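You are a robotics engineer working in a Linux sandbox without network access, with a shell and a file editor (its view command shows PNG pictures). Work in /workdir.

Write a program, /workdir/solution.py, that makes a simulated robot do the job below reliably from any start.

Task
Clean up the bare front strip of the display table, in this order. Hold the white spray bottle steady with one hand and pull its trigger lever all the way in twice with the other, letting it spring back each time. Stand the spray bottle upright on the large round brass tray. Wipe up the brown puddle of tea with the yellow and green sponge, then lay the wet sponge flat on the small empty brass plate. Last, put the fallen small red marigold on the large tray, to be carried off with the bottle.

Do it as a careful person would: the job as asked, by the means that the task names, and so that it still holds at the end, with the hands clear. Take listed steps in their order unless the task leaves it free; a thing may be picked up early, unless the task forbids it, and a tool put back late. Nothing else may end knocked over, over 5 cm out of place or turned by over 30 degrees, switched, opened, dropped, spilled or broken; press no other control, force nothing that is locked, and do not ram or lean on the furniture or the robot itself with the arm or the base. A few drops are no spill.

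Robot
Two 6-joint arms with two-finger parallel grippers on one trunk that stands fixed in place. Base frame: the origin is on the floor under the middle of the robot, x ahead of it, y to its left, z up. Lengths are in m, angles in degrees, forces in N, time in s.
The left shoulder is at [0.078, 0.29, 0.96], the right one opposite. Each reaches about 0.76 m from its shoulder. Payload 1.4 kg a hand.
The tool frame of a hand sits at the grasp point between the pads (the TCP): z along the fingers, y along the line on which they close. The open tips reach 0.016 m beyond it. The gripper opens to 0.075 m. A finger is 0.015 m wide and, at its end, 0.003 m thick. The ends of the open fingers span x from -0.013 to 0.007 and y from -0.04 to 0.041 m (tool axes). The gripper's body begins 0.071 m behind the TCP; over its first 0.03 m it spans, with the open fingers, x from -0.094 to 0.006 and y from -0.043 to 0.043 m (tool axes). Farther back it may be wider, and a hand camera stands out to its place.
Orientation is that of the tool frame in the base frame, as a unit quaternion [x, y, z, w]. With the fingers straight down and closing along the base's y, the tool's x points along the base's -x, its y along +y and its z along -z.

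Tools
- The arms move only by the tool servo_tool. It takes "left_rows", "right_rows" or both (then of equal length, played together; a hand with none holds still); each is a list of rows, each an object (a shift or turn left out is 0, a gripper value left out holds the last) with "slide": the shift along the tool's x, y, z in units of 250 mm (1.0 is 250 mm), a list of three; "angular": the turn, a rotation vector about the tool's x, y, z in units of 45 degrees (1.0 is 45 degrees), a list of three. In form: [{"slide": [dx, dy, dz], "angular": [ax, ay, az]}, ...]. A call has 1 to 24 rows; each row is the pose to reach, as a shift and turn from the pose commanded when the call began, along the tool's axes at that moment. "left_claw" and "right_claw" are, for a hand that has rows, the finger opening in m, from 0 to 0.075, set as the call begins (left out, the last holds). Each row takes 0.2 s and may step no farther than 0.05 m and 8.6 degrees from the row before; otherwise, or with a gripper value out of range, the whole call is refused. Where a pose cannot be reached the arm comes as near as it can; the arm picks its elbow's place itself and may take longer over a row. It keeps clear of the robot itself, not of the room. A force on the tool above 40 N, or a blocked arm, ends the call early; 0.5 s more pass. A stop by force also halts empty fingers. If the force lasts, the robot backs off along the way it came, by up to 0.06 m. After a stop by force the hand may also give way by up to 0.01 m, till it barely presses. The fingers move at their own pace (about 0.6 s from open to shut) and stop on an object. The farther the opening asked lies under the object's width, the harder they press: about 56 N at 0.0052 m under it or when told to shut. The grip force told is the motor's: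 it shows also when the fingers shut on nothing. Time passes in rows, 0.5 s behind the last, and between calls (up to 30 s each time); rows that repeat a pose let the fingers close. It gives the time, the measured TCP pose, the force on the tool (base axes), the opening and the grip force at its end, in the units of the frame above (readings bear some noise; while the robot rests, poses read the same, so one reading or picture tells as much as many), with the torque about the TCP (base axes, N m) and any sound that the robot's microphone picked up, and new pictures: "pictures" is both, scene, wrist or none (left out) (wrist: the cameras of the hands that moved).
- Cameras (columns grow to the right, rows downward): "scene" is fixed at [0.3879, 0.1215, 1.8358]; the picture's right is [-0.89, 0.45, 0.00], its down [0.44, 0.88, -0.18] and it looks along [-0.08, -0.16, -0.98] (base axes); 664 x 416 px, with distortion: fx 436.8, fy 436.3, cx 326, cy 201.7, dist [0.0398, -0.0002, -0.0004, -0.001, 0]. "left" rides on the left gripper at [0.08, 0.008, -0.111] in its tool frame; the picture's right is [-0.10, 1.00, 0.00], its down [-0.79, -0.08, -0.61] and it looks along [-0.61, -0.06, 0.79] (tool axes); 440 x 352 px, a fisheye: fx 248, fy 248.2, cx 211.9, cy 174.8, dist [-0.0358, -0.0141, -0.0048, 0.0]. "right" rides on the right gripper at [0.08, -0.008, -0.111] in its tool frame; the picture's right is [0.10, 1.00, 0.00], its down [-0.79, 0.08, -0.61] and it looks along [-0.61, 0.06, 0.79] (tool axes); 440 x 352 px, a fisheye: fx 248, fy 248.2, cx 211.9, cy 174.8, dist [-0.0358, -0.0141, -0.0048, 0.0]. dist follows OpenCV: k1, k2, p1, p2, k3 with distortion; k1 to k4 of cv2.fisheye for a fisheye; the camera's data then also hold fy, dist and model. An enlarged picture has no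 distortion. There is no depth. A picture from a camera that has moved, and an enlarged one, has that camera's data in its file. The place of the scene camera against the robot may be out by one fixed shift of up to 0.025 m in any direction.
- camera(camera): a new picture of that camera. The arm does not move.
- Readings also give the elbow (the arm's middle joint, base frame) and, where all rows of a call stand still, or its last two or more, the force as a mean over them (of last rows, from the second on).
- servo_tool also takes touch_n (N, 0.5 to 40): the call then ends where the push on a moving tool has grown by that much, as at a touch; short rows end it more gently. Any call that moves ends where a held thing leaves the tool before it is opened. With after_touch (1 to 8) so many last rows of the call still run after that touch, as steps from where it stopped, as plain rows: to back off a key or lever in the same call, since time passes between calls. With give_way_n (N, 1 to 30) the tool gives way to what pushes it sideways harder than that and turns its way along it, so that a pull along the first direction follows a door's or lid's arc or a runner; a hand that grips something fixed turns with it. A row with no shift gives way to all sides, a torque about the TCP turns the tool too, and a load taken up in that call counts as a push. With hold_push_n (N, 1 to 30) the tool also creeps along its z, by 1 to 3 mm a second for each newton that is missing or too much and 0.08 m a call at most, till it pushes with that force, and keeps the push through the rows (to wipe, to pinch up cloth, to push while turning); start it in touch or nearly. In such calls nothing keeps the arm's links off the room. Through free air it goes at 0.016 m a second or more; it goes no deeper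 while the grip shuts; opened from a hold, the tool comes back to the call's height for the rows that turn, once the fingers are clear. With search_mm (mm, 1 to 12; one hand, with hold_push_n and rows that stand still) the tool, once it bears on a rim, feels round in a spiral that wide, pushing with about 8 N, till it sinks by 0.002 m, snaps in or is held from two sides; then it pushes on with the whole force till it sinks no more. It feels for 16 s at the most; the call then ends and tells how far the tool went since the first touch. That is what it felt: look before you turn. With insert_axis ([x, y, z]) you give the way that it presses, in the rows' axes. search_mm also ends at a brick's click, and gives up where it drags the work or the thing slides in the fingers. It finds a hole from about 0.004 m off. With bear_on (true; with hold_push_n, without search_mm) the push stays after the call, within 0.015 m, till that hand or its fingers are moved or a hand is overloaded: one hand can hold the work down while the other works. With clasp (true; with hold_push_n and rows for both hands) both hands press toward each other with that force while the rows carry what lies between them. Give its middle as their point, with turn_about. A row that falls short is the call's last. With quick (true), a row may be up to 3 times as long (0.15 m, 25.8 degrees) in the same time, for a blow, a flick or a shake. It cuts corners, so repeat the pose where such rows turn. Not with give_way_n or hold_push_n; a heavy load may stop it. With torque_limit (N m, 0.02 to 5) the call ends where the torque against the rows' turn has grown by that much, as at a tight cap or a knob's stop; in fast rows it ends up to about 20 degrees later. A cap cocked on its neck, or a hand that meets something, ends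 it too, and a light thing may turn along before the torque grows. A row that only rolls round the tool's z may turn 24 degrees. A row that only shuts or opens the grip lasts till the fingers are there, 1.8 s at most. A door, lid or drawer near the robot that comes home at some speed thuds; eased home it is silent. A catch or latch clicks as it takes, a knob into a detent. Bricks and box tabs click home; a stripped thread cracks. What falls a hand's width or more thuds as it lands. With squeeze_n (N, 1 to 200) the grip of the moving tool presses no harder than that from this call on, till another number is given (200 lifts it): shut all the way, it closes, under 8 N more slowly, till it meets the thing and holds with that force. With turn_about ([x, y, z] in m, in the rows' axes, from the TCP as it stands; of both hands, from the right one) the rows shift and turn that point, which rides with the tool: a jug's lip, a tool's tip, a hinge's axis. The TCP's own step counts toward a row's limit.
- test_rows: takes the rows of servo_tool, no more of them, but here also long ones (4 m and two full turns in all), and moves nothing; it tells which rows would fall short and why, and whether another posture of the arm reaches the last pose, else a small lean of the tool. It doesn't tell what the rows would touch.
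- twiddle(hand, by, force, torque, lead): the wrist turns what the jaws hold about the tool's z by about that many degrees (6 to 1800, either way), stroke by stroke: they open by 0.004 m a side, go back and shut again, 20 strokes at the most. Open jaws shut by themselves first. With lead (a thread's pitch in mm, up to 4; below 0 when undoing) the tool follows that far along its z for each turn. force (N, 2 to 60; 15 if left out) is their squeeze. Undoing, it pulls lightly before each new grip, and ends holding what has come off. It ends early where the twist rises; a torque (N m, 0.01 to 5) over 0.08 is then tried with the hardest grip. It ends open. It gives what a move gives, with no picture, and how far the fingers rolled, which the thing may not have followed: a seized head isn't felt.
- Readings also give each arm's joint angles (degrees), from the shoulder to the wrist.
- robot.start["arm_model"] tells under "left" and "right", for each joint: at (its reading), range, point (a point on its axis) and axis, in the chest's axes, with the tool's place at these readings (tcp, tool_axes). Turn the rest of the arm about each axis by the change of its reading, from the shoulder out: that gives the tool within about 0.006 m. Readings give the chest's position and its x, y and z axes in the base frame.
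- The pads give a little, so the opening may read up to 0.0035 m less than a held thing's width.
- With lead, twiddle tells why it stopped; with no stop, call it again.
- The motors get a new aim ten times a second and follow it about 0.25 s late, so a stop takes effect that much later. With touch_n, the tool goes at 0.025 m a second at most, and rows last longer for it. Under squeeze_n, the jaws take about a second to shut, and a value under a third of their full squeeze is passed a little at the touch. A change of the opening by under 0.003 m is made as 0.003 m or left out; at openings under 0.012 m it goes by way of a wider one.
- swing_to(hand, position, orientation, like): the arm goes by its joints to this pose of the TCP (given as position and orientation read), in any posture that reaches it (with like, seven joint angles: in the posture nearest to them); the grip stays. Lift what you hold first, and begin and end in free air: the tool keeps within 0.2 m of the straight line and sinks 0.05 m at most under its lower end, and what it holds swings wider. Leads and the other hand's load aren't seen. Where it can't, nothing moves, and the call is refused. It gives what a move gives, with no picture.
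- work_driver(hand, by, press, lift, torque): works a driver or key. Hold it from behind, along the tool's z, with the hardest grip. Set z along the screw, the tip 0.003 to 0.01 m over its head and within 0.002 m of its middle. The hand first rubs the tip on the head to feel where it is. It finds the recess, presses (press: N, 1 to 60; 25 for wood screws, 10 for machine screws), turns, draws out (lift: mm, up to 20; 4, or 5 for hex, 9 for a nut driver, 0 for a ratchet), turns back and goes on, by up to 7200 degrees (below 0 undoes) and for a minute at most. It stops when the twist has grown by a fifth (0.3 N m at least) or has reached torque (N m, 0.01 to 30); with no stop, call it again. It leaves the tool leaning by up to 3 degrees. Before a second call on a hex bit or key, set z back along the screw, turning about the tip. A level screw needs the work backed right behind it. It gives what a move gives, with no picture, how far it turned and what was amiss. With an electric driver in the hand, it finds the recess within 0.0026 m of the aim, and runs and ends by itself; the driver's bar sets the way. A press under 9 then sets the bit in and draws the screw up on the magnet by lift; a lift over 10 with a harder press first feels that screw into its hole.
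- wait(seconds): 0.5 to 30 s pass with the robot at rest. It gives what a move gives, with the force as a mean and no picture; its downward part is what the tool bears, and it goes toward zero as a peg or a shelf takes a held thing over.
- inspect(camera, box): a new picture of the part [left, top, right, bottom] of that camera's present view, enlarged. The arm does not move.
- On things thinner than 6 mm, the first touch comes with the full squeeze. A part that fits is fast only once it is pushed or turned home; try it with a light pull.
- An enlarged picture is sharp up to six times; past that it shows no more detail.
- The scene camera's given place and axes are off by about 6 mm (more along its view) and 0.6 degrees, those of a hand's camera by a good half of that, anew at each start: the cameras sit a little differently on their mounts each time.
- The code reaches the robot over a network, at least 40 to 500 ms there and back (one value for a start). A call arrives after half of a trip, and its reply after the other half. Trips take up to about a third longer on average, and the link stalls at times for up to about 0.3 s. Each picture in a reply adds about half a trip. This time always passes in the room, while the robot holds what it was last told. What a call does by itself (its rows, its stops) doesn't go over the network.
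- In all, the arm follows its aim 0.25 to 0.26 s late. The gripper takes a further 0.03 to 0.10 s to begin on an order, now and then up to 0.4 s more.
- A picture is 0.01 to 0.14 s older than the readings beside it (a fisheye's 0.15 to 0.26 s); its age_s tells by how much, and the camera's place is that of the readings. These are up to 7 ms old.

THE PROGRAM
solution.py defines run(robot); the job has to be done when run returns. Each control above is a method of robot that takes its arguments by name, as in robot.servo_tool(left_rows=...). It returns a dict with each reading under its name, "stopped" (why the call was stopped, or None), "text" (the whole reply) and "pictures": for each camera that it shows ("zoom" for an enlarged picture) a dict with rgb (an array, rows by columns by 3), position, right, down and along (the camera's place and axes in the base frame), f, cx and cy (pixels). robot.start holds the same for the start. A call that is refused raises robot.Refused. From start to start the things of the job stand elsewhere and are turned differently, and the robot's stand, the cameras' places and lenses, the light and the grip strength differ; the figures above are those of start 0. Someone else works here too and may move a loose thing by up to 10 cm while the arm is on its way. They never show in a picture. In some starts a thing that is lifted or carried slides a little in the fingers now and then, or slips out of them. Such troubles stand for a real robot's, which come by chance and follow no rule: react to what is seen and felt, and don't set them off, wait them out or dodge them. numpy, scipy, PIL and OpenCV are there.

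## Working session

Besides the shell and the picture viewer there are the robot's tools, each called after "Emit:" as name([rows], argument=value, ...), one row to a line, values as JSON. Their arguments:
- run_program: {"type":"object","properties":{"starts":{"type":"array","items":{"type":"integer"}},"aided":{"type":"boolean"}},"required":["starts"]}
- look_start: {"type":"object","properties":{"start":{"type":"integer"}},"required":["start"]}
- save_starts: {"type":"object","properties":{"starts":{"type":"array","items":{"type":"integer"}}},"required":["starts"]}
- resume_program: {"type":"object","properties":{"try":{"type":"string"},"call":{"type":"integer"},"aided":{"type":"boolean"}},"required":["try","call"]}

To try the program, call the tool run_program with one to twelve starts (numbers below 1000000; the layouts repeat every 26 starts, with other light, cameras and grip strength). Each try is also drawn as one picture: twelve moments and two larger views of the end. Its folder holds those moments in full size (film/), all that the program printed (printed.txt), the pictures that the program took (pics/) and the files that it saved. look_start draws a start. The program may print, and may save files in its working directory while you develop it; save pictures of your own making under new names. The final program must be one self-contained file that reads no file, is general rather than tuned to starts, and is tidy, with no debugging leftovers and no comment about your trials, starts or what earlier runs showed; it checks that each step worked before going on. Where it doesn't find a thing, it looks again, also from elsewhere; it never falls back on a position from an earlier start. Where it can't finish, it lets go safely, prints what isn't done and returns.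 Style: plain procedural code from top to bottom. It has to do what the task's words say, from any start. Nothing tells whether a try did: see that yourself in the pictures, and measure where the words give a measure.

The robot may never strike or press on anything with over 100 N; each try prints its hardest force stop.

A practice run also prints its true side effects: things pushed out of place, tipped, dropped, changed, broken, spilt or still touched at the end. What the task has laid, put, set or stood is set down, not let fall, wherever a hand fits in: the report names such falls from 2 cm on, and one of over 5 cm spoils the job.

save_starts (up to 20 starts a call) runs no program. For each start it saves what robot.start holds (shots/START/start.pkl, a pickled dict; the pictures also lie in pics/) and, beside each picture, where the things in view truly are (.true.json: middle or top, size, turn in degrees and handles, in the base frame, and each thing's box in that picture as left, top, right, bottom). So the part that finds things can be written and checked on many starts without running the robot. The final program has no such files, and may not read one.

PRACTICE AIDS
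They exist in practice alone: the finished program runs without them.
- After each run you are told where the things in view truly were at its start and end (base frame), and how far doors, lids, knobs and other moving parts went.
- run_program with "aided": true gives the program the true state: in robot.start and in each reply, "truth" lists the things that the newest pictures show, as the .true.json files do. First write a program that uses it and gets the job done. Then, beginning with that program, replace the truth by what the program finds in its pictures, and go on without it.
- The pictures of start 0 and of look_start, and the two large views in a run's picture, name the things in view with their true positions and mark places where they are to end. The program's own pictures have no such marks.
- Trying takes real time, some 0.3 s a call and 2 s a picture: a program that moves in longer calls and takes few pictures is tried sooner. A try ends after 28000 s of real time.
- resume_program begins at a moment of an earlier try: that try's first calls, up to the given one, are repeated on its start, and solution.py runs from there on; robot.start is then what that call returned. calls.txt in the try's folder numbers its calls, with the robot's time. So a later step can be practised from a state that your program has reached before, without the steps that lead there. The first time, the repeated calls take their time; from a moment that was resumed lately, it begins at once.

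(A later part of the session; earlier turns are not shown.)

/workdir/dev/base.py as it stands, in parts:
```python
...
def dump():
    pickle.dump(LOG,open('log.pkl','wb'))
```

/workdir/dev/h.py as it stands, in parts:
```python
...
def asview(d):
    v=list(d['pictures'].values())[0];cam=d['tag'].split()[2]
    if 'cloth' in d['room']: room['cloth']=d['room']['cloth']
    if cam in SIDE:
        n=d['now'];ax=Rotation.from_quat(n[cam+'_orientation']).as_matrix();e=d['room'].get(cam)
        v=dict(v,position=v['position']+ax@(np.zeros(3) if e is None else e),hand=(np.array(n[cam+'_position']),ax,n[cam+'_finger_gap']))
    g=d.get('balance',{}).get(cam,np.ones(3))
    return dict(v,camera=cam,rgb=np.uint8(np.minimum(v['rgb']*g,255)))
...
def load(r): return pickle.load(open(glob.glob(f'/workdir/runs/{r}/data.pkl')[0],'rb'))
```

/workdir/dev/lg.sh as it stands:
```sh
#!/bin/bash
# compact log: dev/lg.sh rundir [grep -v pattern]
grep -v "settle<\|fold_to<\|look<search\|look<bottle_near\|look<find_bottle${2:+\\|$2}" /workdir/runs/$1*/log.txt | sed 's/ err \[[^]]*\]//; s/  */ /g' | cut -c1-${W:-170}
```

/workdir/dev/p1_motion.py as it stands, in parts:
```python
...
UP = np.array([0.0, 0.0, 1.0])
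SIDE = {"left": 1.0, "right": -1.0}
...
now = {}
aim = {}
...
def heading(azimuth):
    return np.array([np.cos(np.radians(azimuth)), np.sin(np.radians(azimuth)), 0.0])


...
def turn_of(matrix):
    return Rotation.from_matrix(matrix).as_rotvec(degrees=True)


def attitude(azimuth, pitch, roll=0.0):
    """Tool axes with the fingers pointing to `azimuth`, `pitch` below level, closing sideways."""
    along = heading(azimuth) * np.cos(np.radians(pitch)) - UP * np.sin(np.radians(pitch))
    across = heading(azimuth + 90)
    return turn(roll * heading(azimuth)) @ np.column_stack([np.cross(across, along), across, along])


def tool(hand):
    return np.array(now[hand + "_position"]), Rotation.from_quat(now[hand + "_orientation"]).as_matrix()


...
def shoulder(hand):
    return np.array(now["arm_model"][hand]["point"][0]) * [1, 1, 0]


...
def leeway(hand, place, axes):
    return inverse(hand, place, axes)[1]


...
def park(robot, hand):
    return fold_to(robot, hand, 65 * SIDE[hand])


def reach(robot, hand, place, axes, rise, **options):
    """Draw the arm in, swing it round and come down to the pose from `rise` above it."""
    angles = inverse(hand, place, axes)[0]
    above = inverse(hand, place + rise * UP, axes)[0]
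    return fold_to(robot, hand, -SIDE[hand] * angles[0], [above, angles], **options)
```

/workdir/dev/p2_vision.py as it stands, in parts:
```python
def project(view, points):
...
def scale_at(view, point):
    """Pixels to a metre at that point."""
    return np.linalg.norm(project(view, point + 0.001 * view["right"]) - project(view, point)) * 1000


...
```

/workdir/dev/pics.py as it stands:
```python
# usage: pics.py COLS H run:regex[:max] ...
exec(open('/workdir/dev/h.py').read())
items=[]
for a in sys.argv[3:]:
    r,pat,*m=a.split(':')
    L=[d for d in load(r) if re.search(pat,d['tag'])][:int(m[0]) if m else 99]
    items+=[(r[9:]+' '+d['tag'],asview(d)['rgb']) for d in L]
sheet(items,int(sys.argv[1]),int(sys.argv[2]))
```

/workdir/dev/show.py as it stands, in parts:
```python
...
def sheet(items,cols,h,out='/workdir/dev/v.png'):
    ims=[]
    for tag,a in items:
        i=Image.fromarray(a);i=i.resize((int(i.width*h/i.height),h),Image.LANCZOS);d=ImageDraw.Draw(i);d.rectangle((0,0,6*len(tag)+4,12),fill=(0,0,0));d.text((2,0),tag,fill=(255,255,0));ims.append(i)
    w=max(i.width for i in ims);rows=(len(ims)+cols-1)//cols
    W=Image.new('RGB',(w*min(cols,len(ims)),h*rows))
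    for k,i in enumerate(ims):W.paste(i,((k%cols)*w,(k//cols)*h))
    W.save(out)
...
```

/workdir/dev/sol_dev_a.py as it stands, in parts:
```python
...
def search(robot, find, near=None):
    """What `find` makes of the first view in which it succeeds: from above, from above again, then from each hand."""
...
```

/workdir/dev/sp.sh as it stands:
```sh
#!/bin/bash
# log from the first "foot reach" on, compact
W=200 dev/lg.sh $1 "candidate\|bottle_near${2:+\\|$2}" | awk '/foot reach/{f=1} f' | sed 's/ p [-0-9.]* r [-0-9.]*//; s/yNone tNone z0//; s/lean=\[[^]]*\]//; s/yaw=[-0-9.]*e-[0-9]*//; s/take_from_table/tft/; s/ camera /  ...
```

View /workdir/runs/024_start131/film.png

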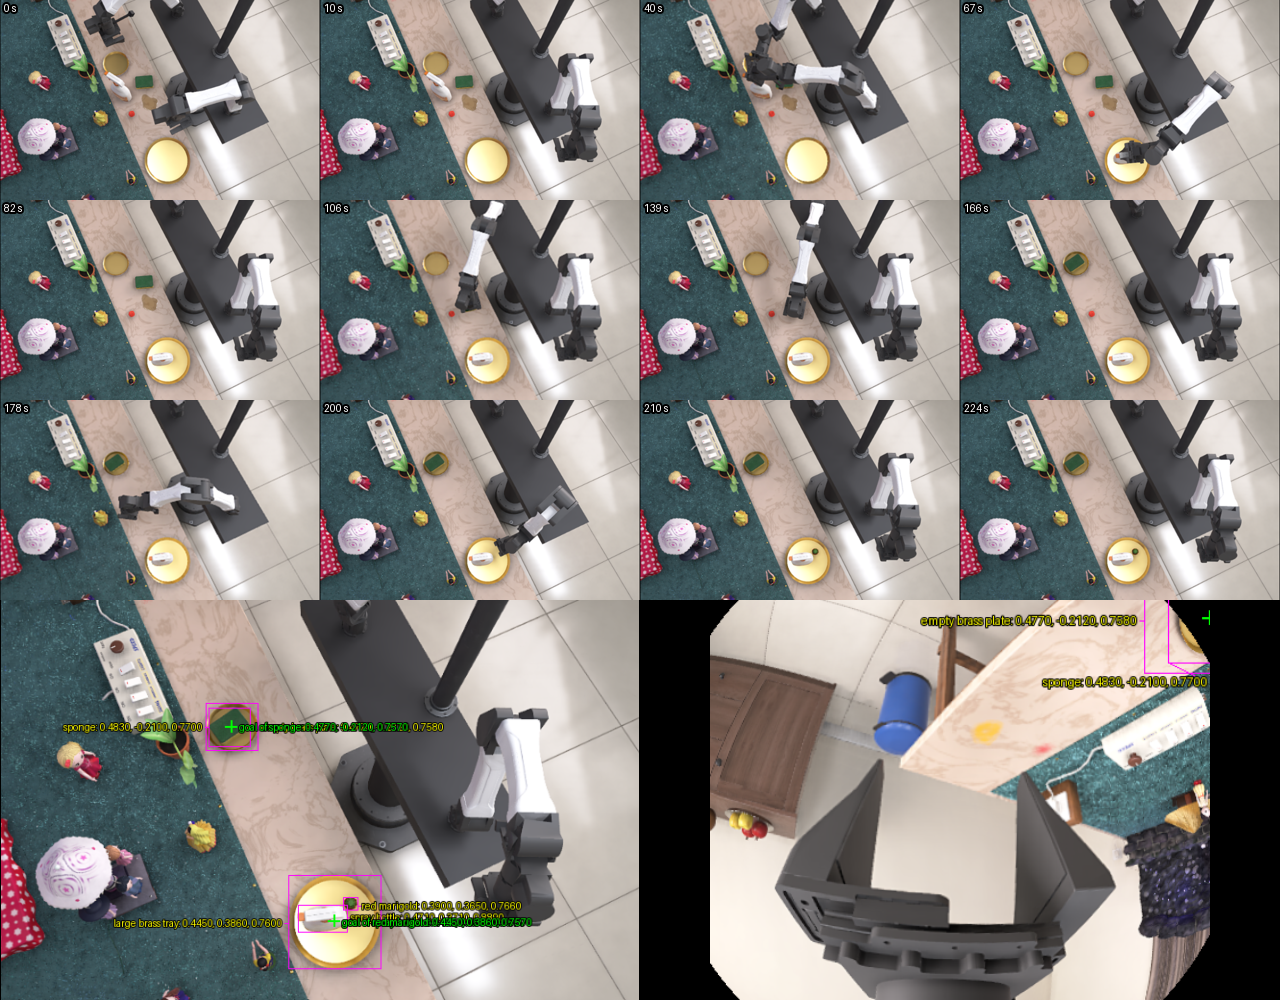

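```bash
cd /workdir && grep -h "out of reach" runs/02[0-4]_*/log.txt | sed 's/ err.*az/ az/' | cut -c1-420; grep -c "out of reach" runs/02[0-4]_*/log.txt | grep -v ":0"
```

```text
60 grip<let_go l n5 at [0.5329 0.3671 1.0312] az -24.0 p 12.2 r 0.6 F [0.3, -0.2, 0.4] gap 0.075 0.0 | left hand out of reach, approached as far as the arm can: row 1 (row 1: the arm can't take that pose from this posture; short by 0.0 m and 3.0 degrees)
60 grip<let_go l n5 at [0.4517 0.3022 1.0293] az -26.9 p 22.4 r 3.4 F [0.5, 0.4, 0.5] gap 0.075 0.1 | left hand out of reach, approached as far as the arm can: row 1 (row 1: the arm can't take that pose from this posture; short by 0.0 m and 3.0 degrees)
142 settle<carry l n19 at [0.3246 0.3761 0.8175] az -0.2 p 48.6 r 0.2 F [3.4, -0.8, -3.0] gap 0.0235 5.7 | left hand out of reach, approached as far as the arm can: row 19 (row 19: the arm would meet the robot's body; short by 0.005 m and 0.0 degrees)
143 settle<carry l n1 at [0.3246 0.3761 0.8175] az -0.2 p 48.6 r 0.2 F [3.8, -0.2, -2.7] gap 0.0235 5.6 | left hand out of reach, approached as far as the arm can: row 1 (row 1: the arm would meet the robot's body; short by 0.017 m and 1.0 degrees)
144 settle<carry l n1 at [0.3245 0.3761 0.8175] az -0.2 p 48.6 r 0.2 F [2.9, 0.5, -2.4] gap 0.0235 5.0 | left hand out of reach, approached as far as the arm can: row 1 (row 1: the arm would meet the robot's body; short by 0.016 m and 1.0 degrees)
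runs/021_start111/log.txt:1
runs/022_start117/log.txt:1
runs/024_start131/log.txt:3
```

```bash
cd /workdir && W=200 dev/sp.sh 024_start132 | grep -v "wipe<\|note<" | head -120
```

```text
 # foot reach 0.07679
 # search find_sponge scene {[ 0.4648 -0.1254 0.782 ] yaw=105.5 match=0.9469}
 # search find_plate scene {[ 0.4558 -0.3253 0.766 ] match=0.9241}
 # search find_marigold scene {[0.5507 0.0676 0.762 ] match=0.8546}
 # search <lambda> scene {[0.451 0.056 0.75 ] points=5110}
85 look<tft right T:spong [0.462, -0.109, 0.766] 
 # near {[ 0.4641 -0.1156 0.7837] yaw=107.1 match=0.9787}
87 look<tft scene T:spong [0.462, -0.109, 0.766] 
 # shift right [-0.0007 0.0099 0. ]
 # search find_sponge scene {[ 0.4648 -0.1254 0.782 ] yaw=105.7 match=0.9473}
 # search find_plate scene {[ 0.4558 -0.3254 0.766 ] match=0.9252}
 # search find_marigold scene {[0.5508 0.0675 0.762 ] match=0.8535}
94 look<tft right T:spong [0.462, -0.109, 0.766] 
 # near {[ 0.4631 -0.1153 0.783 ] yaw=107 match=0.9774}
98 look<tft right T:spong [0.462, -0.109, 0.766] 
 # near {[ 0.4634 -0.1128 0.7825] yaw=107.2 match=0.9777}
 # shift right [-0.0013 0.0126 0. ]
104 grip<tft r n10 at [ 0.4635 -0.1123 0.773 ] sag [3 0 9] az -252.9 F [0.9, 0.0, 1.7] gap 0.0508 4.5
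 # wipe [0.451 0.051 0.75 ] 0.03 72.32
 # trail 0.02174 0.03912
 # trail 0.02663 0.04333
121 look<tea_left scene T:spong [0.458, -0.314, 0.802] 
 # tea left 0
124 look<centre_on_plate right T:spong [0.458, -0.314, 0.802] 
 # plate near {[ 0.4497 -0.3071 0.7593] match=0.9677}
127 look<centre_on_plate right T:spong [0.453, -0.307, 0.795] 
 # plate near {[ 0.4505 -0.3066 0.7591] match=0.9581}
130 set_down<do_sponge r n3 at [ 0.4517 -0.3072 0.7755] sag [ 3 -3 8] az -3.7 F [-0.5, 1.1, 3.0] gap 0.0508 4.2
132 grip<let_go r n5 at [ 0.4504 -0.3069 0.7737] sag [ 2 -3 6] az -3.7 F [-0.9, 0.1, 1.1] gap 0.0748 0.1
133 let_go<set_down r n5 at [ 0.4323 -0.3039 0.8514] sag [-1 -1 -2] az -3.6 F [-0.9, -1.0, -1.8] gap 0.0748 0.1
 # search find_sponge scene {[ 0.4594 -0.3307 0.782 ] yaw=174.8 match=0.9188}
 # search find_plate scene {[ 0.4559 -0.3256 0.766 ] match=0.8733}
 # search find_tray scene {[0.5107 0.2474 0.7701] match=0.7999}
 # search <lambda> scene None
 # search <lambda> scene None
 # search <lambda> left {[0.5405 0.2515 0.9665] yaw=140.6 match=(0.8556 0.9082)}
 # search find_marigold scene {[0.5508 0.0676 0.762 ] match=0.8524}
158 look<tft left T:red m [0.546, 0.08, 0.762] y-132.0 t0 z0.75
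 # near {[0.5535 0.0772 0.7596] match=0.9005}
162 look<tft left T:red m [0.546, 0.08, 0.762] y-132.0 t0 z0.75
 # near {[0.5524 0.0768 0.7616] match=0.8846}
 # shift left [ 0.0016 0.0093 -0. ]
170 grip<tft l n10 at [0.5527 0.0765 0.7688] sag [7 5 7] az -24.7 F [0.7, 0.9, 1.8] gap 0.0231 6.4
 # route (([0.4249 0.1525 0.7701] 50) ([0.4635 0.1984 0.7701] 50)) 0.03348
176 look<carry_marigold left T:red m [0.425, 0.15, 0.796] y-58.0 t1 z0.784
 # tray near {[0.5115 0.2495 0.769 ] match=0.9159} [0.5123 0.2567 0.7701]
181 set_down<do_marigold l n2 at [0.4626 0.1932 0.7717] sag [2 5 7] az 50.0 F [-4.8, 1.1, 2.4] gap 0.0231 6.1
183 grip<let_go l n5 at [0.4636 0.1926 0.7715] sag [3 4 6] az 50.0 F [-3.8, 1.8, 2.7] gap 0.0561 0.0
184 let_go<set_down l n5 at [0.4493 0.1816 0.8423] sag [ 1 8 -6] az 50.0 F [0.6, 0.6, -2.7] gap 0.0561 0.1
 # search find_tray scene {[0.511 0.2477 0.7701] match=0.7673}
 # search <lambda> scene None
 # search <lambda> scene None
 # search <lambda> left {[0.5409 0.2526 0.9668] yaw=140.4 match=(0.916 0.9423)}
 # search find_marigold scene {[0.4643 0.1779 0.762 ] match=0.6855}
 # search <lambda> scene None
 # search <lambda> scene None
 # search <lambda> left {[0.5377 0.2518 0.9679] yaw=140.3 match=(0.9055 0.9366)}
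 # search find_tray scene {[0.511 0.2478 0.7701] match=0.7684}
 # foot reach 0.07564
 # search find_sponge scene {[ 0.4595 -0.3308 0.782 ] yaw=174.8 match=0.9189}
 # search find_plate scene {[ 0.456 -0.3256 0.766 ] match=0.8739}
 # search find_tray scene {[0.5111 0.2477 0.7701] match=0.7678}
 # search <lambda> scene None
 # search <lambda> scene None
 # search <lambda> left {[0.5388 0.2522 0.9673] yaw=140.4 match=(0.9152 0.9392)}
 # search find_marigold scene {[0.4644 0.1779 0.762 ] match=0.6894}
```

```bash
cd /workdir && cat dev/mk.sh; cat > dev/probe_body.py <<'EOF'

def run(robot):
    import pickle
    now.update(robot.start)
    for hand in SIDE:
        aim[hand] = tool(hand)
    out = []
    hand = "left"
    park(robot, "right")
    reach(robot, hand, np.array([0.40, 0.29, 1.05]), attitude(0, 50), 0.0)
    origin, frame = aim[hand]
    for pitch in (15, 25, 40, 50, 60, 70):
        for z in ((0.77, 0.81, 0.88) if pitch > 30 else (1.01,)):
            for bearing in (-50, -25, 0, 25):
                for swerve in (-60, -30, 0, 30, 60):
                    if (bearing in (-50, 25) or z == 0.88) and swerve not in (0, -30):
                        continue
                    radii = np.linspace(0.39, 0.16, 24)
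                    poses = [(shoulder(hand) + r * heading(bearing) + z * UP, attitude(bearing + swerve, pitch)) for r in radii]
                    rows = [{"slide": (frame.T @ (p - origin) / 0.25).tolist(), "angular": (turn_of(frame.T @ a) / 45).tolist()} for p, a in poses]
                    text = robot.test_rows(left_rows=rows)["text"]
                    out.append((pitch, z, bearing, swerve, text, [leeway(hand, *p) for p in poses]))
    pickle.dump(out, open("probe.pkl", "wb"))
    print(out[40][4][:900])
EOF
cat dev/p1_motion.py dev/probe_body.py > solution.py; python3 dev/pics.py 3 330 '024_start131:^15[58] ' '024_start132:find_bottle:9' ; cp dev/v.png dev/v_a.png
```

```text
#!/bin/bash
# usage: dev/mk.sh RUN script  -> experiment solution.py for resume; script defines trial(robot)
cd /workdir; python3 - "$1" "$2" <<'PY'
import pickle,sys,numpy as np
d=pickle.load(open(f'runs/{sys.argv[1]}/data.pkl','rb'))[-1]
import re
s=int(re.search(r'start(\d+)',sys.argv[1])[1])
S=pickle.load(open(f'runs/{sys.argv[1]}/arm.pkl','rb')) if __import__('os').path.exists(f'runs/{sys.argv[1]}/arm.pkl') else pickle.load(open(f'shots/{s%26}/start.pkl','rb'))['arm_model']
L=lambda v: None if v is None else [float(x) for x in v]
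head=f'''
def run(robot):
    now.update(arm_model={S!r}); now.update(robot.start)
    room.update(cloth={float(d['room']['cloth'])}, pulls=2, puddle=None, dry=False, laid=0)
    balance.update({{k: np.array(v) for k, v in { {k:L(v) for k,v in d['balance'].items()}!r}.items()}})
    mount.update({{k: None if v is None else np.array(v) for k, v in { {k:L(d['room'][k]) for k in ('left','right')}!r}.items()}})
    for hand in SIDE:
        aim[hand], shift[hand] = tool(hand), np.zeros(3)
    trial(robot)
'''
src=''.join(open(f'dev/{p}').read() for p in ('p1_motion.py','p2_vision.py','p3_task.py'))
open('solution.py','w').write(src+head+open(sys.argv[2]).read()+open('dev/p4_dev.py').read())
PY
python3 -m py_compile solution.py
```

Emit:
run_program(starts=[131], aided=true)

```text
start 131: the program ran to its end; ended at 28 s after 174 calls; force stops 0; side effects: sponge was laid on the spill, not wiped over it; picture: runs/025_start131/film.png
truly, at the start (base frame, m): spray bottle middle [0.516, -0.032, 0.885], turned 122.0 degrees; spray bottle trigger middle [0.536, -0.063, 0.975], turned to -0.0 degrees (shut 0.0, open 20.0); large brass tray middle [0.445, 0.386, 0.76], turned -81.0 degrees; sponge middle [0.38, -0.042, 0.766]; empty brass plate middle [0.477, -0.212, 0.758], turned 128.0 degrees; red marigold middle [0.513, 0.09, 0.762], turned -176.0 degrees; small potted plant middle [0.647, -0.163, 0.825], turned -90.0 degrees; swing switch middle [0.674, -0.335, 0.802], turned to -0.0 degrees (shut 0.0, open 24.0); umbrella switch middle [0.674, -0.382, 0.802], turned to -0.0 degrees (shut 0.0, open 24.0); carousel switch middle [0.674, -0.429, 0.802], turned to -0.0 degrees (shut 0.0, open 24.0); lights switch middle [0.676, -0.476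, 0.802], turned to 24.0 degrees (shut 0.0, open 24.0); speed dial middle [0.675, -0.543, 0.813], turned to 60.0 degrees (shut 0.0, open 120.0); clay dancer figurine middle [0.641, 0.387, 0.823], turned 2.0 degrees; yellow sari doll middle [0.666, 0.051, 0.841], turned 90.0 degrees
truly, at the end (base frame, m): spray bottle middle [0.516, -0.032, 0.885], turned 122.0 degrees; large brass tray middle [0.445, 0.386, 0.76], turned -81.0 degrees; sponge middle [0.38, -0.042, 0.766]; empty brass plate middle [0.477, -0.212, 0.758], turned 128.0 degrees; red marigold middle [0.513, 0.09, 0.762], turned -176.0 degrees; clay dancer figurine middle [0.641, 0.387, 0.823], turned 2.0 degrees; yellow sari doll middle [0.666, 0.051, 0.841], turned 90.0 degrees
truly, parts that move: spray bottle trigger turns from 0 (shut) to 20 (open) degrees: -0 at the start, -0 to -0 on the way, -0 at the end; swing switch turns from 0 (shut) to 24 (open) degrees: -0 at the start, -0 to -0 on the way, -0 at the end; umbrella switch turns from 0 (shut) to 24 (open) degrees: -0 at the start, -0 to -0 on the way, -0 at the end; carousel switch turns from 0 (shut) to 24 (open) degrees: -0 at the start, -0 to -0 on the way, -0 at the end; lights switch turns from 0 (shut) to 24 (open) degrees: 24 at the start, 24 to 24 on the way, 24 at the end; speed dial turns from 0 (shut) to 120 (open) degrees: 60 at the start, 60 to 60 on the way, 60 at the end
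left hand would fall short: row 12, 13, 14, 15, 16, 17, 18, 19, 20, 21, 22, 23, 24 (row 12: the arm would meet the robot's body; short by 0.007 m and 0.0 degrees; no clear posture reaches the last pose from here)
```

View /workdir/dev/v_a.png

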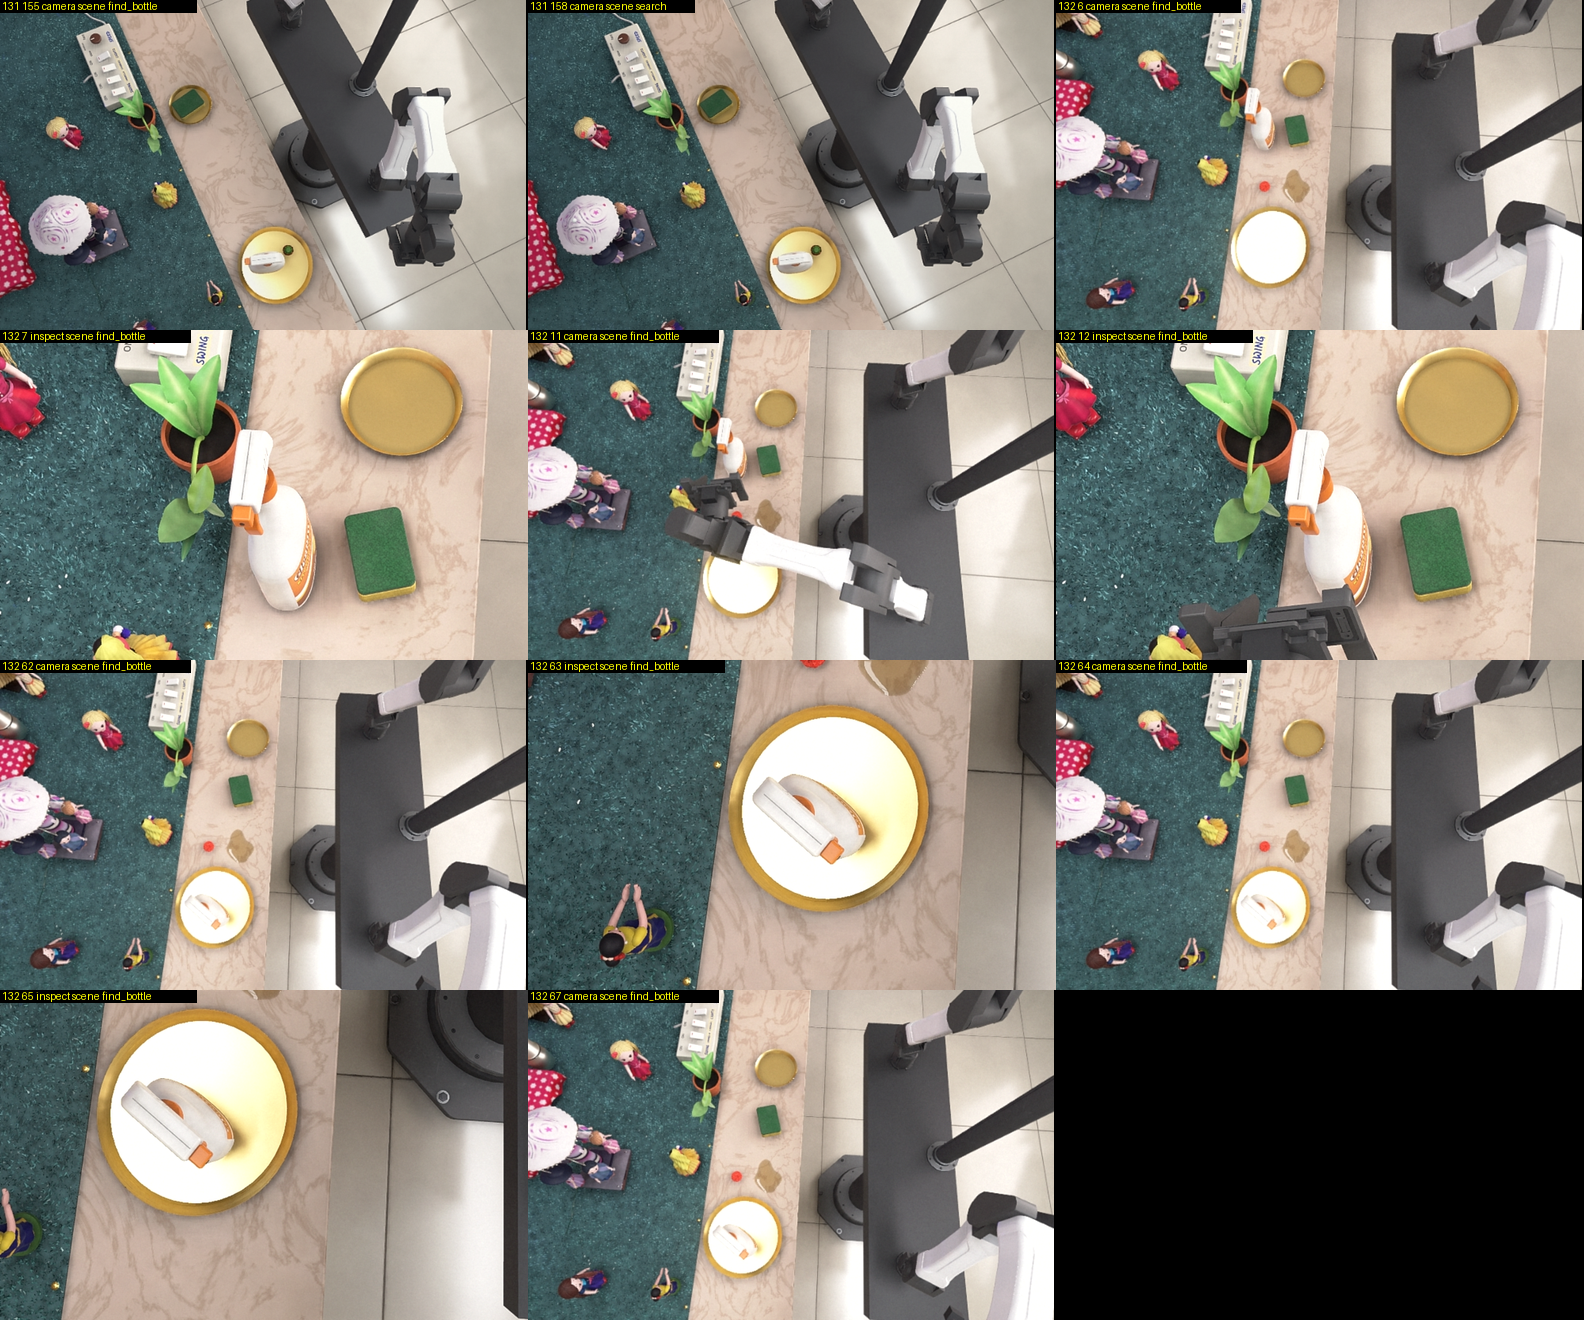

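```bash
cd /workdir && cat > dev/t26.py <<'EOF'
exec(open('/workdir/dev/p1_motion.py').read())
import pickle
out=pickle.load(open('runs/025_start131/probe.pkl','rb'))
radii=np.linspace(0.39,0.16,24)
sh=np.array([0.078,0.29,0])
for pitch,z,b,s,text,lee in out:
    m=re.search(r'\(row (\d+): (.*?);',text)
    if not m: print(pitch,z,b,s,'ok  minlee %.0f'%min(lee)); continue
    i=int(m[1])-1
    p=sh+radii[i]*heading(b)+z*UP; a=attitude(b+s,pitch)
    cam=p+a@[0.08,0.008,-0.111]; w=p-0.15*a[:,2]
    print(pitch,z,b,s,'r=%.2f'%radii[i],m[2][8:30],'lee %.0f'%lee[i],'cam',np.round(cam,3),'w',np.round(w,3))
EOF
python3 dev/t26.py | grep -v "^\(15\|25\) .* ok" | awk '$3==0 || $3==-50 || ($3==25) || ($3==-25 && $2==0.81)' | cut -c1-120; grep -n "def bottle_from_above" -A22 dev/p2_vision.py | head -5; grep -n "candidate\|<lambda>" runs/024_start132/log.txt | head -20 | cut -c1-150
```

```text
15 1.01 -50 -30 r=0.16 at its end (1 is at th lee -32 cam [0.167 0.295 0.961] w [0.156 0.31  1.049]
15 1.01 -50 0 r=0.22 would meet the robot's lee 12 cam [0.143 0.225 0.961] w [0.126 0.232 1.049]
15 1.01 0 -60 r=0.23  6 at its end (1 is at lee -12 cam [0.251 0.405 0.961] w [0.236 0.415 1.049]
15 1.01 0 -30 r=0.16 at its end (1 is at th lee -32 cam [0.131 0.361 0.961] w [0.113 0.362 1.049]
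15 1.01 0 0 r=0.22 would meet the robot's lee 12 cam [0.17  0.298 0.961] w [0.153 0.29  1.049]
15 1.01 0 30 r=0.17 would meet the robot's lee 3 cam [0.133 0.233 0.961] w [0.123 0.218 1.049]
15 1.01 0 60 r=0.24  6 at its end (1 is at lee -8 cam [0.247 0.183 0.961] w [0.246 0.165 1.049]
15 1.01 25 -30 r=0.16 at its end (1 is at th lee -32 cam [0.096 0.377 0.961] w [0.079 0.37  1.049]
15 1.01 25 0 r=0.22 would meet the robot's lee 12 cam [0.158 0.336 0.961] w [0.146 0.322 1.049]
25 1.01 -50 0 r=0.22 would meet the robot's lee 23 cam [0.139 0.23  0.984] w [0.132 0.226 1.073]
25 1.01 0 -60 r=0.20 at its end (1 is at th lee -14 cam [0.218 0.41  0.984] w [0.21  0.408 1.073]
25 1.01 0 0 r=0.22 would meet the robot's lee 23 cam [0.164 0.298 0.984] w [0.162 0.29  1.073]
25 1.01 0 30 r=0.17 would meet the robot's lee 18 cam [0.128 0.23  0.984] w [0.13  0.222 1.073]
25 1.01 0 60 r=0.20 at its end (1 is at th lee -14 cam [0.204 0.178 0.984] w [0.21  0.172 1.073]
25 1.01 25 0 r=0.22 would meet the robot's lee 23 cam [0.152 0.333 0.984] w [0.154 0.326 1.073]
40 0.77 -50 -30 r=0.27 would meet the robot's lee 9 cam [0.236 0.219 0.78 ] w [0.232 0.196 0.866]
40 0.77 -50 0 r=0.31 would meet the robot's lee 11 cam [0.196 0.162 0.78 ] w [0.203 0.141 0.866]
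40 0.77 0 -60 r=0.18 would meet the robot's lee 13 cam [0.197 0.412 0.78 ] w [0.201 0.39  0.866]
40 0.77 0 -30 r=0.23 would meet the robot's lee 1 cam [0.194 0.365 0.78 ] w [0.208 0.347 0.866]
40 0.77 0 0 r=0.25 would meet the robot's lee -16 cam [0.192 0.298 0.78 ] w [0.213 0.29  0.866]
40 0.77 0 30 r=0.24 would meet the robot's lee 3 cam [0.196 0.229 0.78 ] w [0.218 0.233 0.866]
40 0.77 0 60 r=0.19 would meet the robot's lee 15 cam [0.193 0.176 0.78 ] w [0.211 0.19  0.866]
40 0.77 25 -30 r=0.28 would meet the robot's lee 11 cam [0.197 0.428 0.78 ] w [0.217 0.418 0.866]
40 0.77 25 0 r=0.27 would meet the robot's lee 2 cam [0.196 0.354 0.78 ] w [0.219 0.356 0.866]
40 0.81 -50 -30 r=0.26 would meet the robot's lee 9 cam [0.229 0.227 0.82 ] w [0.225 0.204 0.906]
40 0.81 -50 0 r=0.32 would meet the robot's lee 15 cam [0.202 0.155 0.82 ] w [0.21  0.133 0.906]
40 0.81 -25 -60 r=0.18 would meet the robot's lee 16 cam [0.237 0.351 0.82 ] w [0.231 0.328 0.906]
40 0.81 -25 -30 r=0.21 would meet the robot's lee 0 cam [0.197 0.318 0.82 ] w [0.202 0.295 0.906]
40 0.81 -25 0 r=0.27 would meet the robot's lee 4 cam [0.202 0.241 0.82 ] w [0.219 0.224 0.906]
40 0.81 -25 30 r=0.28 would meet the robot's lee 13 cam [0.195 0.168 0.82 ] w [0.217 0.162 0.906]
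40 0.81 -25 60 r=0.26 would meet the robot's lee 28 cam [0.197 0.108 0.82 ] w [0.22  0.114 0.906]
40 0.81 0 -60 r=0.18 would meet the robot's lee 16 cam [0.197 0.412 0.82 ] w [0.201 0.39  0.906]
40 0.81 0 -30 r=0.24 would meet the robot's lee 5 cam [0.204 0.365 0.82 ] w [0.218 0.347 0.906]
40 0.81 0 0 r=0.26 would meet the robot's lee 2 cam [0.202 0.298 0.82 ] w [0.223 0.29  0.906]
40 0.81 0 30 r=0.24 would meet the robot's lee 5 cam [0.196 0.229 0.82 ] w [0.218 0.233 0.906]
40 0.81 0 60 r=0.19 would meet the robot's lee 17 cam [0.193 0.176 0.82 ] w [0.211 0.19  0.906]
40 0.81 25 -30 r=0.28 would meet the robot's lee 13 cam [0.197 0.428 0.82 ] w [0.217 0.418 0.906]
40 0.81 25 0 r=0.27 would meet the robot's lee 4 cam [0.196 0.354 0.82 ] w [0.219 0.356 0.906]
40 0.88 -50 -30 ok  minlee 10
40 0.88 -50 0 r=0.22 would meet the robot's lee 7 cam [0.138 0.231 0.89 ] w [0.146 0.209 0.976]
40 0.88 0 -30 r=0.16 would meet the robot's lee 10 cam [0.124 0.365 0.89 ] w [0.138 0.347 0.976]
40 0.88 0 0 r=0.20 would meet the robot's lee 6 cam [0.142 0.298 0.89 ] w [0.163 0.29  0.976]
40 0.88 25 -30 r=0.18 would meet the robot's lee 11 cam [0.106 0.386 0.89 ] w [0.127 0.376 0.976]
40 0.88 25 0 r=0.20 would meet the robot's lee 6 cam [0.132 0.324 0.89 ] w [0.155 0.326 0.976]
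50 0.77 -50 -30 r=0.26 would meet the robot's lee 13 cam [0.23  0.223 0.804] w [0.228 0.186 0.885]
50 0.77 -50 0 r=0.31 would meet the robot's lee 20 cam [0.198 0.159 0.804] w [0.215 0.126 0.885]
50 0.77 0 -60 r=0.17 would meet the robot's lee 10 cam [0.189 0.409 0.804] w [0.2   0.374 0.885]
50 0.77 0 -30 r=0.23 would meet the robot's lee 7 cam [0.197 0.363 0.804] w [0.224 0.338 0.885]
50 0.77 0 0 r=0.25 would meet the robot's lee 6 cam [0.195 0.298 0.804] w [0.232 0.29  0.885]
50 0.77 0 30 r=0.24 would meet the robot's lee 9 cam [0.199 0.231 0.804] w [0.234 0.242 0.885]
50 0.77 0 60 r=0.19 would meet the robot's lee 13 cam [0.195 0.179 0.804] w [0.22  0.206 0.885]
50 0.77 25 -30 r=0.28 would meet the robot's lee 18 cam [0.2   0.428 0.804] w [0.236 0.417 0.885]
50 0.77 25 0 r=0.27 would meet the robot's lee 11 cam [0.199 0.355 0.804] w [0.235 0.363 0.885]
50 0.81 -50 -30 r=0.26 would meet the robot's lee 16 cam [0.23  0.223 0.844] w [0.228 0.186 0.925]
50 0.81 -50 0 r=0.31 would meet the robot's lee 22 cam [0.198 0.159 0.844] w [0.215 0.126 0.925]
50 0.81 -25 -60 r=0.18 would meet the robot's lee 16 cam [0.238 0.347 0.844] w [0.233 0.31  0.925]
50 0.81 -25 -30 r=0.21 would meet the robot's lee 7 cam [0.199 0.314 0.844] w [0.213 0.28  0.925]
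50 0.81 -25 0 r=0.26 would meet the robot's lee 11 cam [0.197 0.243 0.844] w [0.226 0.221 0.925]
50 0.81 -25 30 r=0.28 would meet the robot's lee 20 cam [0.199 0.168 0.844] w [0.236 0.163 0.925]
50 0.81 -25 60 r=0.26 would meet the robot's lee 30 cam [0.2   0.111 0.844] w [0.235 0.125 0.925]
50 0.81 0 -60 r=0.17 would meet the robot's lee 14 cam [0.189 0.409 0.844] w [0.2   0.374 0.925]
50 0.81 0 -30 r=0.23 would meet the robot's lee 11 cam [0.197 0.363 0.844] w [0.224 0.338 0.925]
50 0.81 0 0 r=0.25 would meet the robot's lee 9 cam [0.195 0.298 0.844] w [0.232 0.29  0.925]
50 0.81 0 30 r=0.24 would meet the robot's lee 12 cam [0.199 0.231 0.844] w [0.234 0.242 0.925]
50 0.81 0 60 r=0.19 would meet the robot's lee 17 cam [0.195 0.179 0.844] w [0.22  0.206 0.925]
50 0.81 25 -30 r=0.28 would meet the robot's lee 20 cam [0.2   0.428 0.844] w [0.236 0.417 0.925]
50 0.81 25 0 r=0.27 would meet the robot's lee 13 cam [0.199 0.355 0.844] w [0.235 0.363 0.925]
50 0.88 -50 -30 ok  minlee 15
50 0.88 -50 0 r=0.21 would meet the robot's lee 15 cam [0.134 0.236 0.914] w [0.151 0.203 0.995]
50 0.88 0 -30 ok  minlee 15
50 0.88 0 0 r=0.21 would meet the robot's lee 15 cam [0.155 0.298 0.914] w [0.192 0.29  0.995]
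50 0.88 25 -30 ok  minlee 15
50 0.88 25 0 r=0.21 would meet the robot's lee 15 cam [0.145 0.33  0.914] w [0.181 0.338 0.995]
60 0.77 -50 -30 r=0.26 would meet the robot's lee 21 cam [0.231 0.215 0.826] w [0.232 0.165 0.9  ]
60 0.77 -50 0 r=0.30 would meet the robot's lee 27 cam [0.197 0.161 0.826] w [0.223 0.118 0.9  ]
60 0.77 0 -60 r=0.17 would meet the robot's lee 11 cam [0.193 0.402 0.826] w [0.21  0.355 0.9  ]
60 0.77 0 -30 r=0.23 would meet the robot's lee 14 cam [0.204 0.359 0.826] w [0.243 0.327 0.9  ]
60 0.77 0 0 r=0.25 would meet the robot's lee 16 cam [0.203 0.298 0.826] w [0.253 0.29  0.9  ]
60 0.77 0 30 r=0.24 would meet the robot's lee 17 cam [0.206 0.235 0.826] w [0.253 0.252 0.9  ]
60 0.77 0 60 r=0.19 would meet the robot's lee 14 cam [0.199 0.186 0.826] w [0.23  0.225 0.9  ]
60 0.77 25 -30 r=0.27 would meet the robot's lee 23 cam [0.199 0.423 0.826] w [0.248 0.411 0.9  ]
60 0.77 25 0 r=0.26 would meet the robot's lee 18 cam [0.197 0.354 0.826] w [0.246 0.368 0.9  ]
60 0.81 -50 -30 r=0.26 would meet the robot's lee 24 cam [0.231 0.215 0.866] w [0.232 0.165 0.94 ]
60 0.81 -50 0 r=0.28 would meet the robot's lee 26 cam [0.184 0.176 0.866] w [0.21  0.133 0.94 ]
60 0.81 -25 -60 r=0.18 would meet the robot's lee 17 cam [0.238 0.339 0.866] w [0.235 0.289 0.94 ]
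60 0.81 -25 -30 r=0.19 would meet the robot's lee 11 cam [0.185 0.317 0.866] w [0.207 0.271 0.94 ]
60 0.81 -25 0 r=0.24 would meet the robot's lee 17 cam [0.186 0.249 0.866] w [0.228 0.22  0.94 ]
60 0.81 -25 30 r=0.25 would meet the robot's lee 22 cam [0.18  0.181 0.866] w [0.23  0.178 0.94 ]
60 0.81 -25 60 r=0.23 would meet the robot's lee 26 cam [0.18  0.128 0.866] w [0.225 0.15  0.94 ]
60 0.81 0 -60 r=0.17 would meet the robot's lee 15 cam [0.193 0.402 0.866] w [0.21  0.355 0.94 ]
60 0.81 0 -30 r=0.21 would meet the robot's lee 14 cam [0.184 0.359 0.866] w [0.223 0.327 0.94 ]
60 0.81 0 0 r=0.23 would meet the robot's lee 15 cam [0.183 0.298 0.866] w [0.233 0.29  0.94 ]
60 0.81 0 30 r=0.21 would meet the robot's lee 14 cam [0.176 0.235 0.866] w [0.223 0.252 0.94 ]
60 0.81 0 60 r=0.17 would meet the robot's lee 15 cam [0.179 0.186 0.866] w [0.21  0.225 0.94 ]
60 0.81 25 -30 r=0.25 would meet the robot's lee 22 cam [0.181 0.414 0.866] w [0.23  0.402 0.94 ]
60 0.81 25 0 r=0.24 would meet the robot's lee 17 cam [0.179 0.346 0.866] w [0.228 0.36  0.94 ]
60 0.88 -50 -30 ok  minlee 20
60 0.88 -50 0 r=0.21 would meet the robot's lee 23 cam [0.139 0.23  0.936] w [0.165 0.187 1.01 ]
60 0.88 0 -30 ok  minlee 20
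60 0.88 0 0 r=0.21 would meet the robot's lee 23 cam [0.163 0.298 0.936] w [0.213 0.29  1.01 ]
60 0.88 25 -30 ok  minlee 20
60 0.88 25 0 r=0.21 would meet the robot's lee 23 cam [0.152 0.333 0.936] w [0.2   0.347 1.01 ]
70 0.77 -50 -30 r=0.26 would meet the robot's lee 30 cam [0.233 0.204 0.847] w [0.236 0.141 0.911]
70 0.77 -50 0 r=0.29 would meet the robot's lee 35 cam [0.198 0.16  0.847] w [0.231 0.107 0.911]
70 0.77 0 -60 r=0.16 would meet the robot's lee 11 cam [0.188 0.392 0.847] w [0.212 0.334 0.911]
70 0.77 0 -30 r=0.22 would meet the robot's lee 20 cam [0.204 0.353 0.847] w [0.254 0.316 0.911]
70 0.77 0 0 r=0.24 would meet the robot's lee 23 cam [0.205 0.298 0.847] w [0.267 0.29  0.911]
70 0.77 0 30 r=0.22 would meet the robot's lee 20 cam [0.196 0.24  0.847] w [0.254 0.264 0.911]
70 0.77 0 60 r=0.18 would meet the robot's lee 15 cam [0.195 0.196 0.847] w [0.232 0.246 0.911]
70 0.77 25 -30 r=0.26 would meet the robot's lee 30 cam [0.202 0.418 0.847] w [0.263 0.404 0.911]
70 0.77 25 0 r=0.25 would meet the robot's lee 26 cam [0.199 0.355 0.847] w [0.258 0.374 0.911]
70 0.81 -50 -30 r=0.25 would meet the robot's lee 30 cam [0.227 0.211 0.887] w [0.23  0.149 0.951]
70 0.81 -50 0 r=0.25 would meet the robot's lee 29 cam [0.172 0.19  0.887] w [0.206 0.138 0.951]
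70 0.81 -25 -60 r=0.18 would meet the robot's lee 20 cam [0.239 0.327 0.887] w [0.237 0.265 0.951]
70 0.81 -25 -30 r=0.18 would meet the robot's lee 16 cam [0.183 0.311 0.887] w [0.212 0.256 0.951]
70 0.81 -25 0 r=0.17 would meet the robot's lee 13 cam [0.133 0.273 0.887] w [0.186 0.24  0.951]
70 0.81 -25 30 r=0.17 would meet the robot's lee 14 cam [0.119 0.216 0.887] w [0.181 0.214 0.951]
70 0.81 -25 60 r=0.17 would meet the robot's lee 18 cam [0.135 0.16  0.887] w [0.19  0.189 0.951]
70 0.81 0 -60 r=0.16 would meet the robot's lee 16 cam [0.188 0.392 0.887] w [0.212 0.334 0.951]
70 0.81 0 -30 ok  minlee 13
70 0.81 0 0 r=0.17 would meet the robot's lee 13 cam [0.135 0.298 0.887] w [0.197 0.29  0.951]
70 0.81 0 30 ok  minlee 13
70 0.81 0 60 r=0.16 would meet the robot's lee 16 cam [0.175 0.196 0.887] w [0.212 0.246 0.951]
70 0.81 25 -30 r=0.16 would meet the robot's lee 13 cam [0.111 0.375 0.887] w [0.172 0.362 0.951]
70 0.81 25 0 r=0.18 would meet the robot's lee 15 cam [0.135 0.326 0.887] w [0.195 0.344 0.951]
70 0.88 -50 -30 ok  minlee 25
70 0.88 -50 0 r=0.20 would meet the robot's lee 30 cam [0.14  0.229 0.957] w [0.174 0.176 1.021]
70 0.88 0 -30 ok  minlee 25
70 0.88 0 0 r=0.20 would meet the robot's lee 30 cam [0.165 0.298 0.957] w [0.227 0.29  1.021]
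70 0.88 25 -30 ok  minlee 25
70 0.88 25 0 r=0.20 would meet the robot's lee 30 cam [0.153 0.334 0.957] w [0.213 0.353 1.021]
272:def bottle_from_above(view):
273-    """Places and yaws at which a white head with an orange nozzle shows, the likeliest first."""
274-    rgb, x, y = strip_map(view, TABLE + COLLAR + 0.049)
275-    orange, white = bottle_colours(rgb)
276-    scores = []
8:   # candidate {place=[ 0.5667 -0.1099  0.969 ] yaw=90.03 lean=[-0. -0.] match=(0.865 0.9607)}
9:   # search <lambda> scene {place=[ 0.5667 -0.1099  0.969 ] yaw=90.03 lean=[-0. -0.] match=(0.865 0.9607)}
16:   # candidate {place=[ 0.5667 -0.11    0.969 ] yaw=90.02 lean=[-0. -0.] match=(0.8635 0.9605)}
71:   # candidate {place=[0.519  0.2716 0.969 ] yaw=156 lean=[ 0. -0.] match=(0.5693 0.9419)}
72:   # candidate {place=[0.4864 0.2426 0.969 ] yaw=107.2 lean=[ 0. -0.] match=(0.4794 0.8067)}
73:   # candidate {place=[0.4637 0.3428 0.969 ] yaw=278.1 lean=[-0. -0.] match=(0.4309 0.4506)}
75:   # candidate {place=[0.5189 0.2714 0.969 ] yaw=155.9 lean=[ 0. -0.] match=(0.5675 0.9397)}
76:   # candidate {place=[0.4863 0.2426 0.969 ] yaw=107.1 lean=[ 0. -0.] match=(0.4817 0.779)}
77:   # candidate {place=[0.4638 0.3428 0.969 ] yaw=277.9 lean=[-0. -0.] match=(0.4342 0.4375)}
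78:   # search <lambda> scene None
81:   # candidate {place=[0.5189 0.2715 0.969 ] yaw=155.9 lean=[ 0. -0.] match=(0.5659 0.9419)}
82:   # candidate {place=[0.4864 0.2426 0.969 ] yaw=107.1 lean=[ 0. -0.] match=(0.4806 0.8063)}
83:   # candidate {place=[0.4562 0.241  0.969 ] yaw=74.07 lean=[-0. -0.] match=(0.4929 0.6596)}
85:   # candidate {place=[0.5189 0.2714 0.969 ] yaw=155.8 lean=[ 0. -0.] match=(0.5677 0.9394)}
86:   # candidate {place=[0.4863 0.2426 0.969 ] yaw=107.1 lean=[ 0. -0.] match=(0.4828 0.7795)}
87:   # candidate {place=[0.464  0.3429 0.969 ] yaw=277.7 lean=[-0. -0.] match=(0.4365 0.4378)}
89:   # candidate {place=[ 0.6355 -0.3437  0.969 ] yaw=292.1 lean=[-0.  0.] match=(0.1315 0.6566)}
90:   # candidate {place=[ 0.6033 -0.1941  0.969 ] yaw=115.4 lean=[ 0. -0.] match=(0.09659 0.2219)}
91:   # candidate {place=[ 0.6498 -0.3391  0.969 ] yaw=288 lean=[ 0. -0.] match=(0.1014 0.8245)}
92:   # search <lambda> scene None
```

```bash
cd /workdir && grep -H "STOP" runs/01[5-9]_*/log.txt runs/02*/log.txt | sed 's/runs\///; s/\/log.txt//; s/ err.*gap/ gap/' | cut -c1-190; python3 - <<'EOF'
import pickle,glob,json,numpy as np
zs=[];X={}
for s in range(26):
    S=pickle.load(open(f'/workdir/shots/{s}/start.pkl','rb')); zs.append(S['chest position'])
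    for f in glob.glob(f'/workdir/shots/{s}/pics/*scene.true.json'):
        T=json.load(open(f)); T=T if isinstance(T,list) else T.get('things',T)
        for t in T:
            if 'centre' in t: X.setdefault(t['name'],[]).append(t['centre'])
print(np.ptp(zs,axis=0))
for k in ('sponge','red marigold','large brass tray','empty brass plate','spray bottle'):
    print(k,np.min(X[k],0),np.max(X[k],0))
EOF
```

```text
017_start14:211 settle<take_from_table l n4 at [0.3565 0.1844 0.7744] gap 0.075 0.0 STOP stopped in row 4 (left hand): the force on the tool passed its limit at 40 N (the readings are from a
018_start106:48 lead_bottle<carry_to_tray l n24 at [ 0.5671 -0.0839  1.164 ] gap 0.0 42.7 STOP stopped in row 9 (left hand): the held thing left the tool; the commanded pose is now the measu
021_start112:84 grip<take_from_table r n10 at [ 0.3406 -0.0559  0.7761] gap 0.0494 5.7 STOP stopped in row 3 (right hand): the held thing left the tool; the commanded pose is now the measure
022_start116:54 lead_bottle<carry_to_tray l n24 at [ 0.5072 -0.0953  1.1379] gap 0.0 39.0 STOP stopped in row 7 (left hand): the held thing left the tool; the commanded pose is now the measu
022_start118:157 grip<take_from_table l n10 at [0.5569 0.109  0.7744] gap 0.0716 0.0 STOP stopped in row 1 (left hand): the force on the tool passed its limit at 40 N (the readings are from 
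024_start137:82 grip<take_from_table r n10 at [ 0.3909 -0.0354  0.7843] gap 0.0492 5.0 STOP stopped in row 3 (right hand): the held thing left the tool; the commanded pose is now the measure
024_start138:76 grip<take_from_table r n10 at [ 0.341  -0.0556  0.7748] gap 0.0494 5.9 STOP stopped in row 2 (right hand): the held thing left the tool; the commanded pose is now the measure
[0.0003 0.0005 0.0004]
sponge [ 0.337 -0.266  0.766] [ 0.47  -0.024  0.766]
red marigold [ 0.413 -0.017  0.762] [0.65  0.141 0.762]
large brass tray [0.393 0.204 0.76 ] [0.508 0.386 0.76 ]
empty brass plate [ 0.368 -0.361  0.758] [ 0.584 -0.198  0.758]
spray bottle [ 0.473 -0.168  0.885] [ 0.625 -0.006  0.885]
```

```bash
cd /workdir && cat dev/h.py; python3 - <<'EOF'
exec(open('/workdir/dev/h.py').read())
D=load('024_start131')
items=[]
for d in D:
    n=int(d['tag'].split()[0])
    if n in (156,159,161):
        v=asview(d); p=project(v,np.array([0.388,0.359,0.766])).astype(int); h=int(0.05*scale_at(v,np.array([0.388,0.359,0.766])))
        im=v['rgb'][p[1]-h:p[1]+h,p[0]-h:p[0]+h]
        items.append((d['tag'],im))
sheet(items,3,330)
EOF
```

```text
import pickle,glob,sys,re,json,time
sys.path.insert(0,'/workdir/dev');from show import sheet
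exec(open('/workdir/dev/p1_motion.py').read()+open('/workdir/dev/p2_vision.py').read())
np.set_printoptions(precision=2,suppress=True,linewidth=200)
def truth(s):
    T={}
    for c in ('scene','left','right'):
        for t in json.load(open(f'/workdir/shots/{s%26 if s>=40 else s}/pics/000_{c}.true.json'))['things']: T.setdefault(t['name'],t)
    return T
def overlay(view,d):
    im=view['rgb'].copy()
    for ch,col in((1,(0,255,0)),(0,(0,255,255))):
        cs,_=cv2.findContours(np.uint8(d[...,ch]>0.5),cv2.RETR_LIST,cv2.CHAIN_APPROX_NONE);cv2.drawContours(im,cs,-1,col,1)
    return im
from scipy.spatial.transform import Rotation
def asview(d):
    v=list(d['pictures'].values())[0];cam=d['tag'].split()[2]
    if 'cloth' in d['room']: room['cloth']=d['room']['cloth']
    if cam in SIDE:
        n=d['now'];ax=Rotation.from_quat(n[cam+'_orientation']).as_matrix();e=d['room'].get(cam)
        v=dict(v,position=v['position']+ax@(np.zeros(3) if e is None else e),hand=(np.array(n[cam+'_position']),ax,n[cam+'_finger_gap']))
    g=d.get('balance',{}).get(cam,np.ones(3))
    return dict(v,camera=cam,rgb=np.uint8(np.minimum(v['rgb']*g,255)))
def tr(d,name):
    return next((np.array(t['centre']) for t in d['truth'] or [] if t['name']==name),None)
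def load(r): return pickle.load(open(glob.glob(f'/workdir/runs/{r}/data.pkl')[0],'rb'))Traceback (most recent call last):
  File "<stdin>", line 10, in <module>
  File "/workdir/dev/show.py", line 6, in sheet
    i=Image.fromarray(a);i=i.resize((int(i.width*h/i.height),h),Image.LANCZOS);d=ImageDraw.Draw(i);d.rectangle((0,0,6*len(tag)+4,12),fill=(0,0,0));d.text((2,0),tag,fill=(255,255,0));ims.append(i)
                                         ~~~~~~~~~^~~~~~~~~
ZeroDivisionError: division by zero
```

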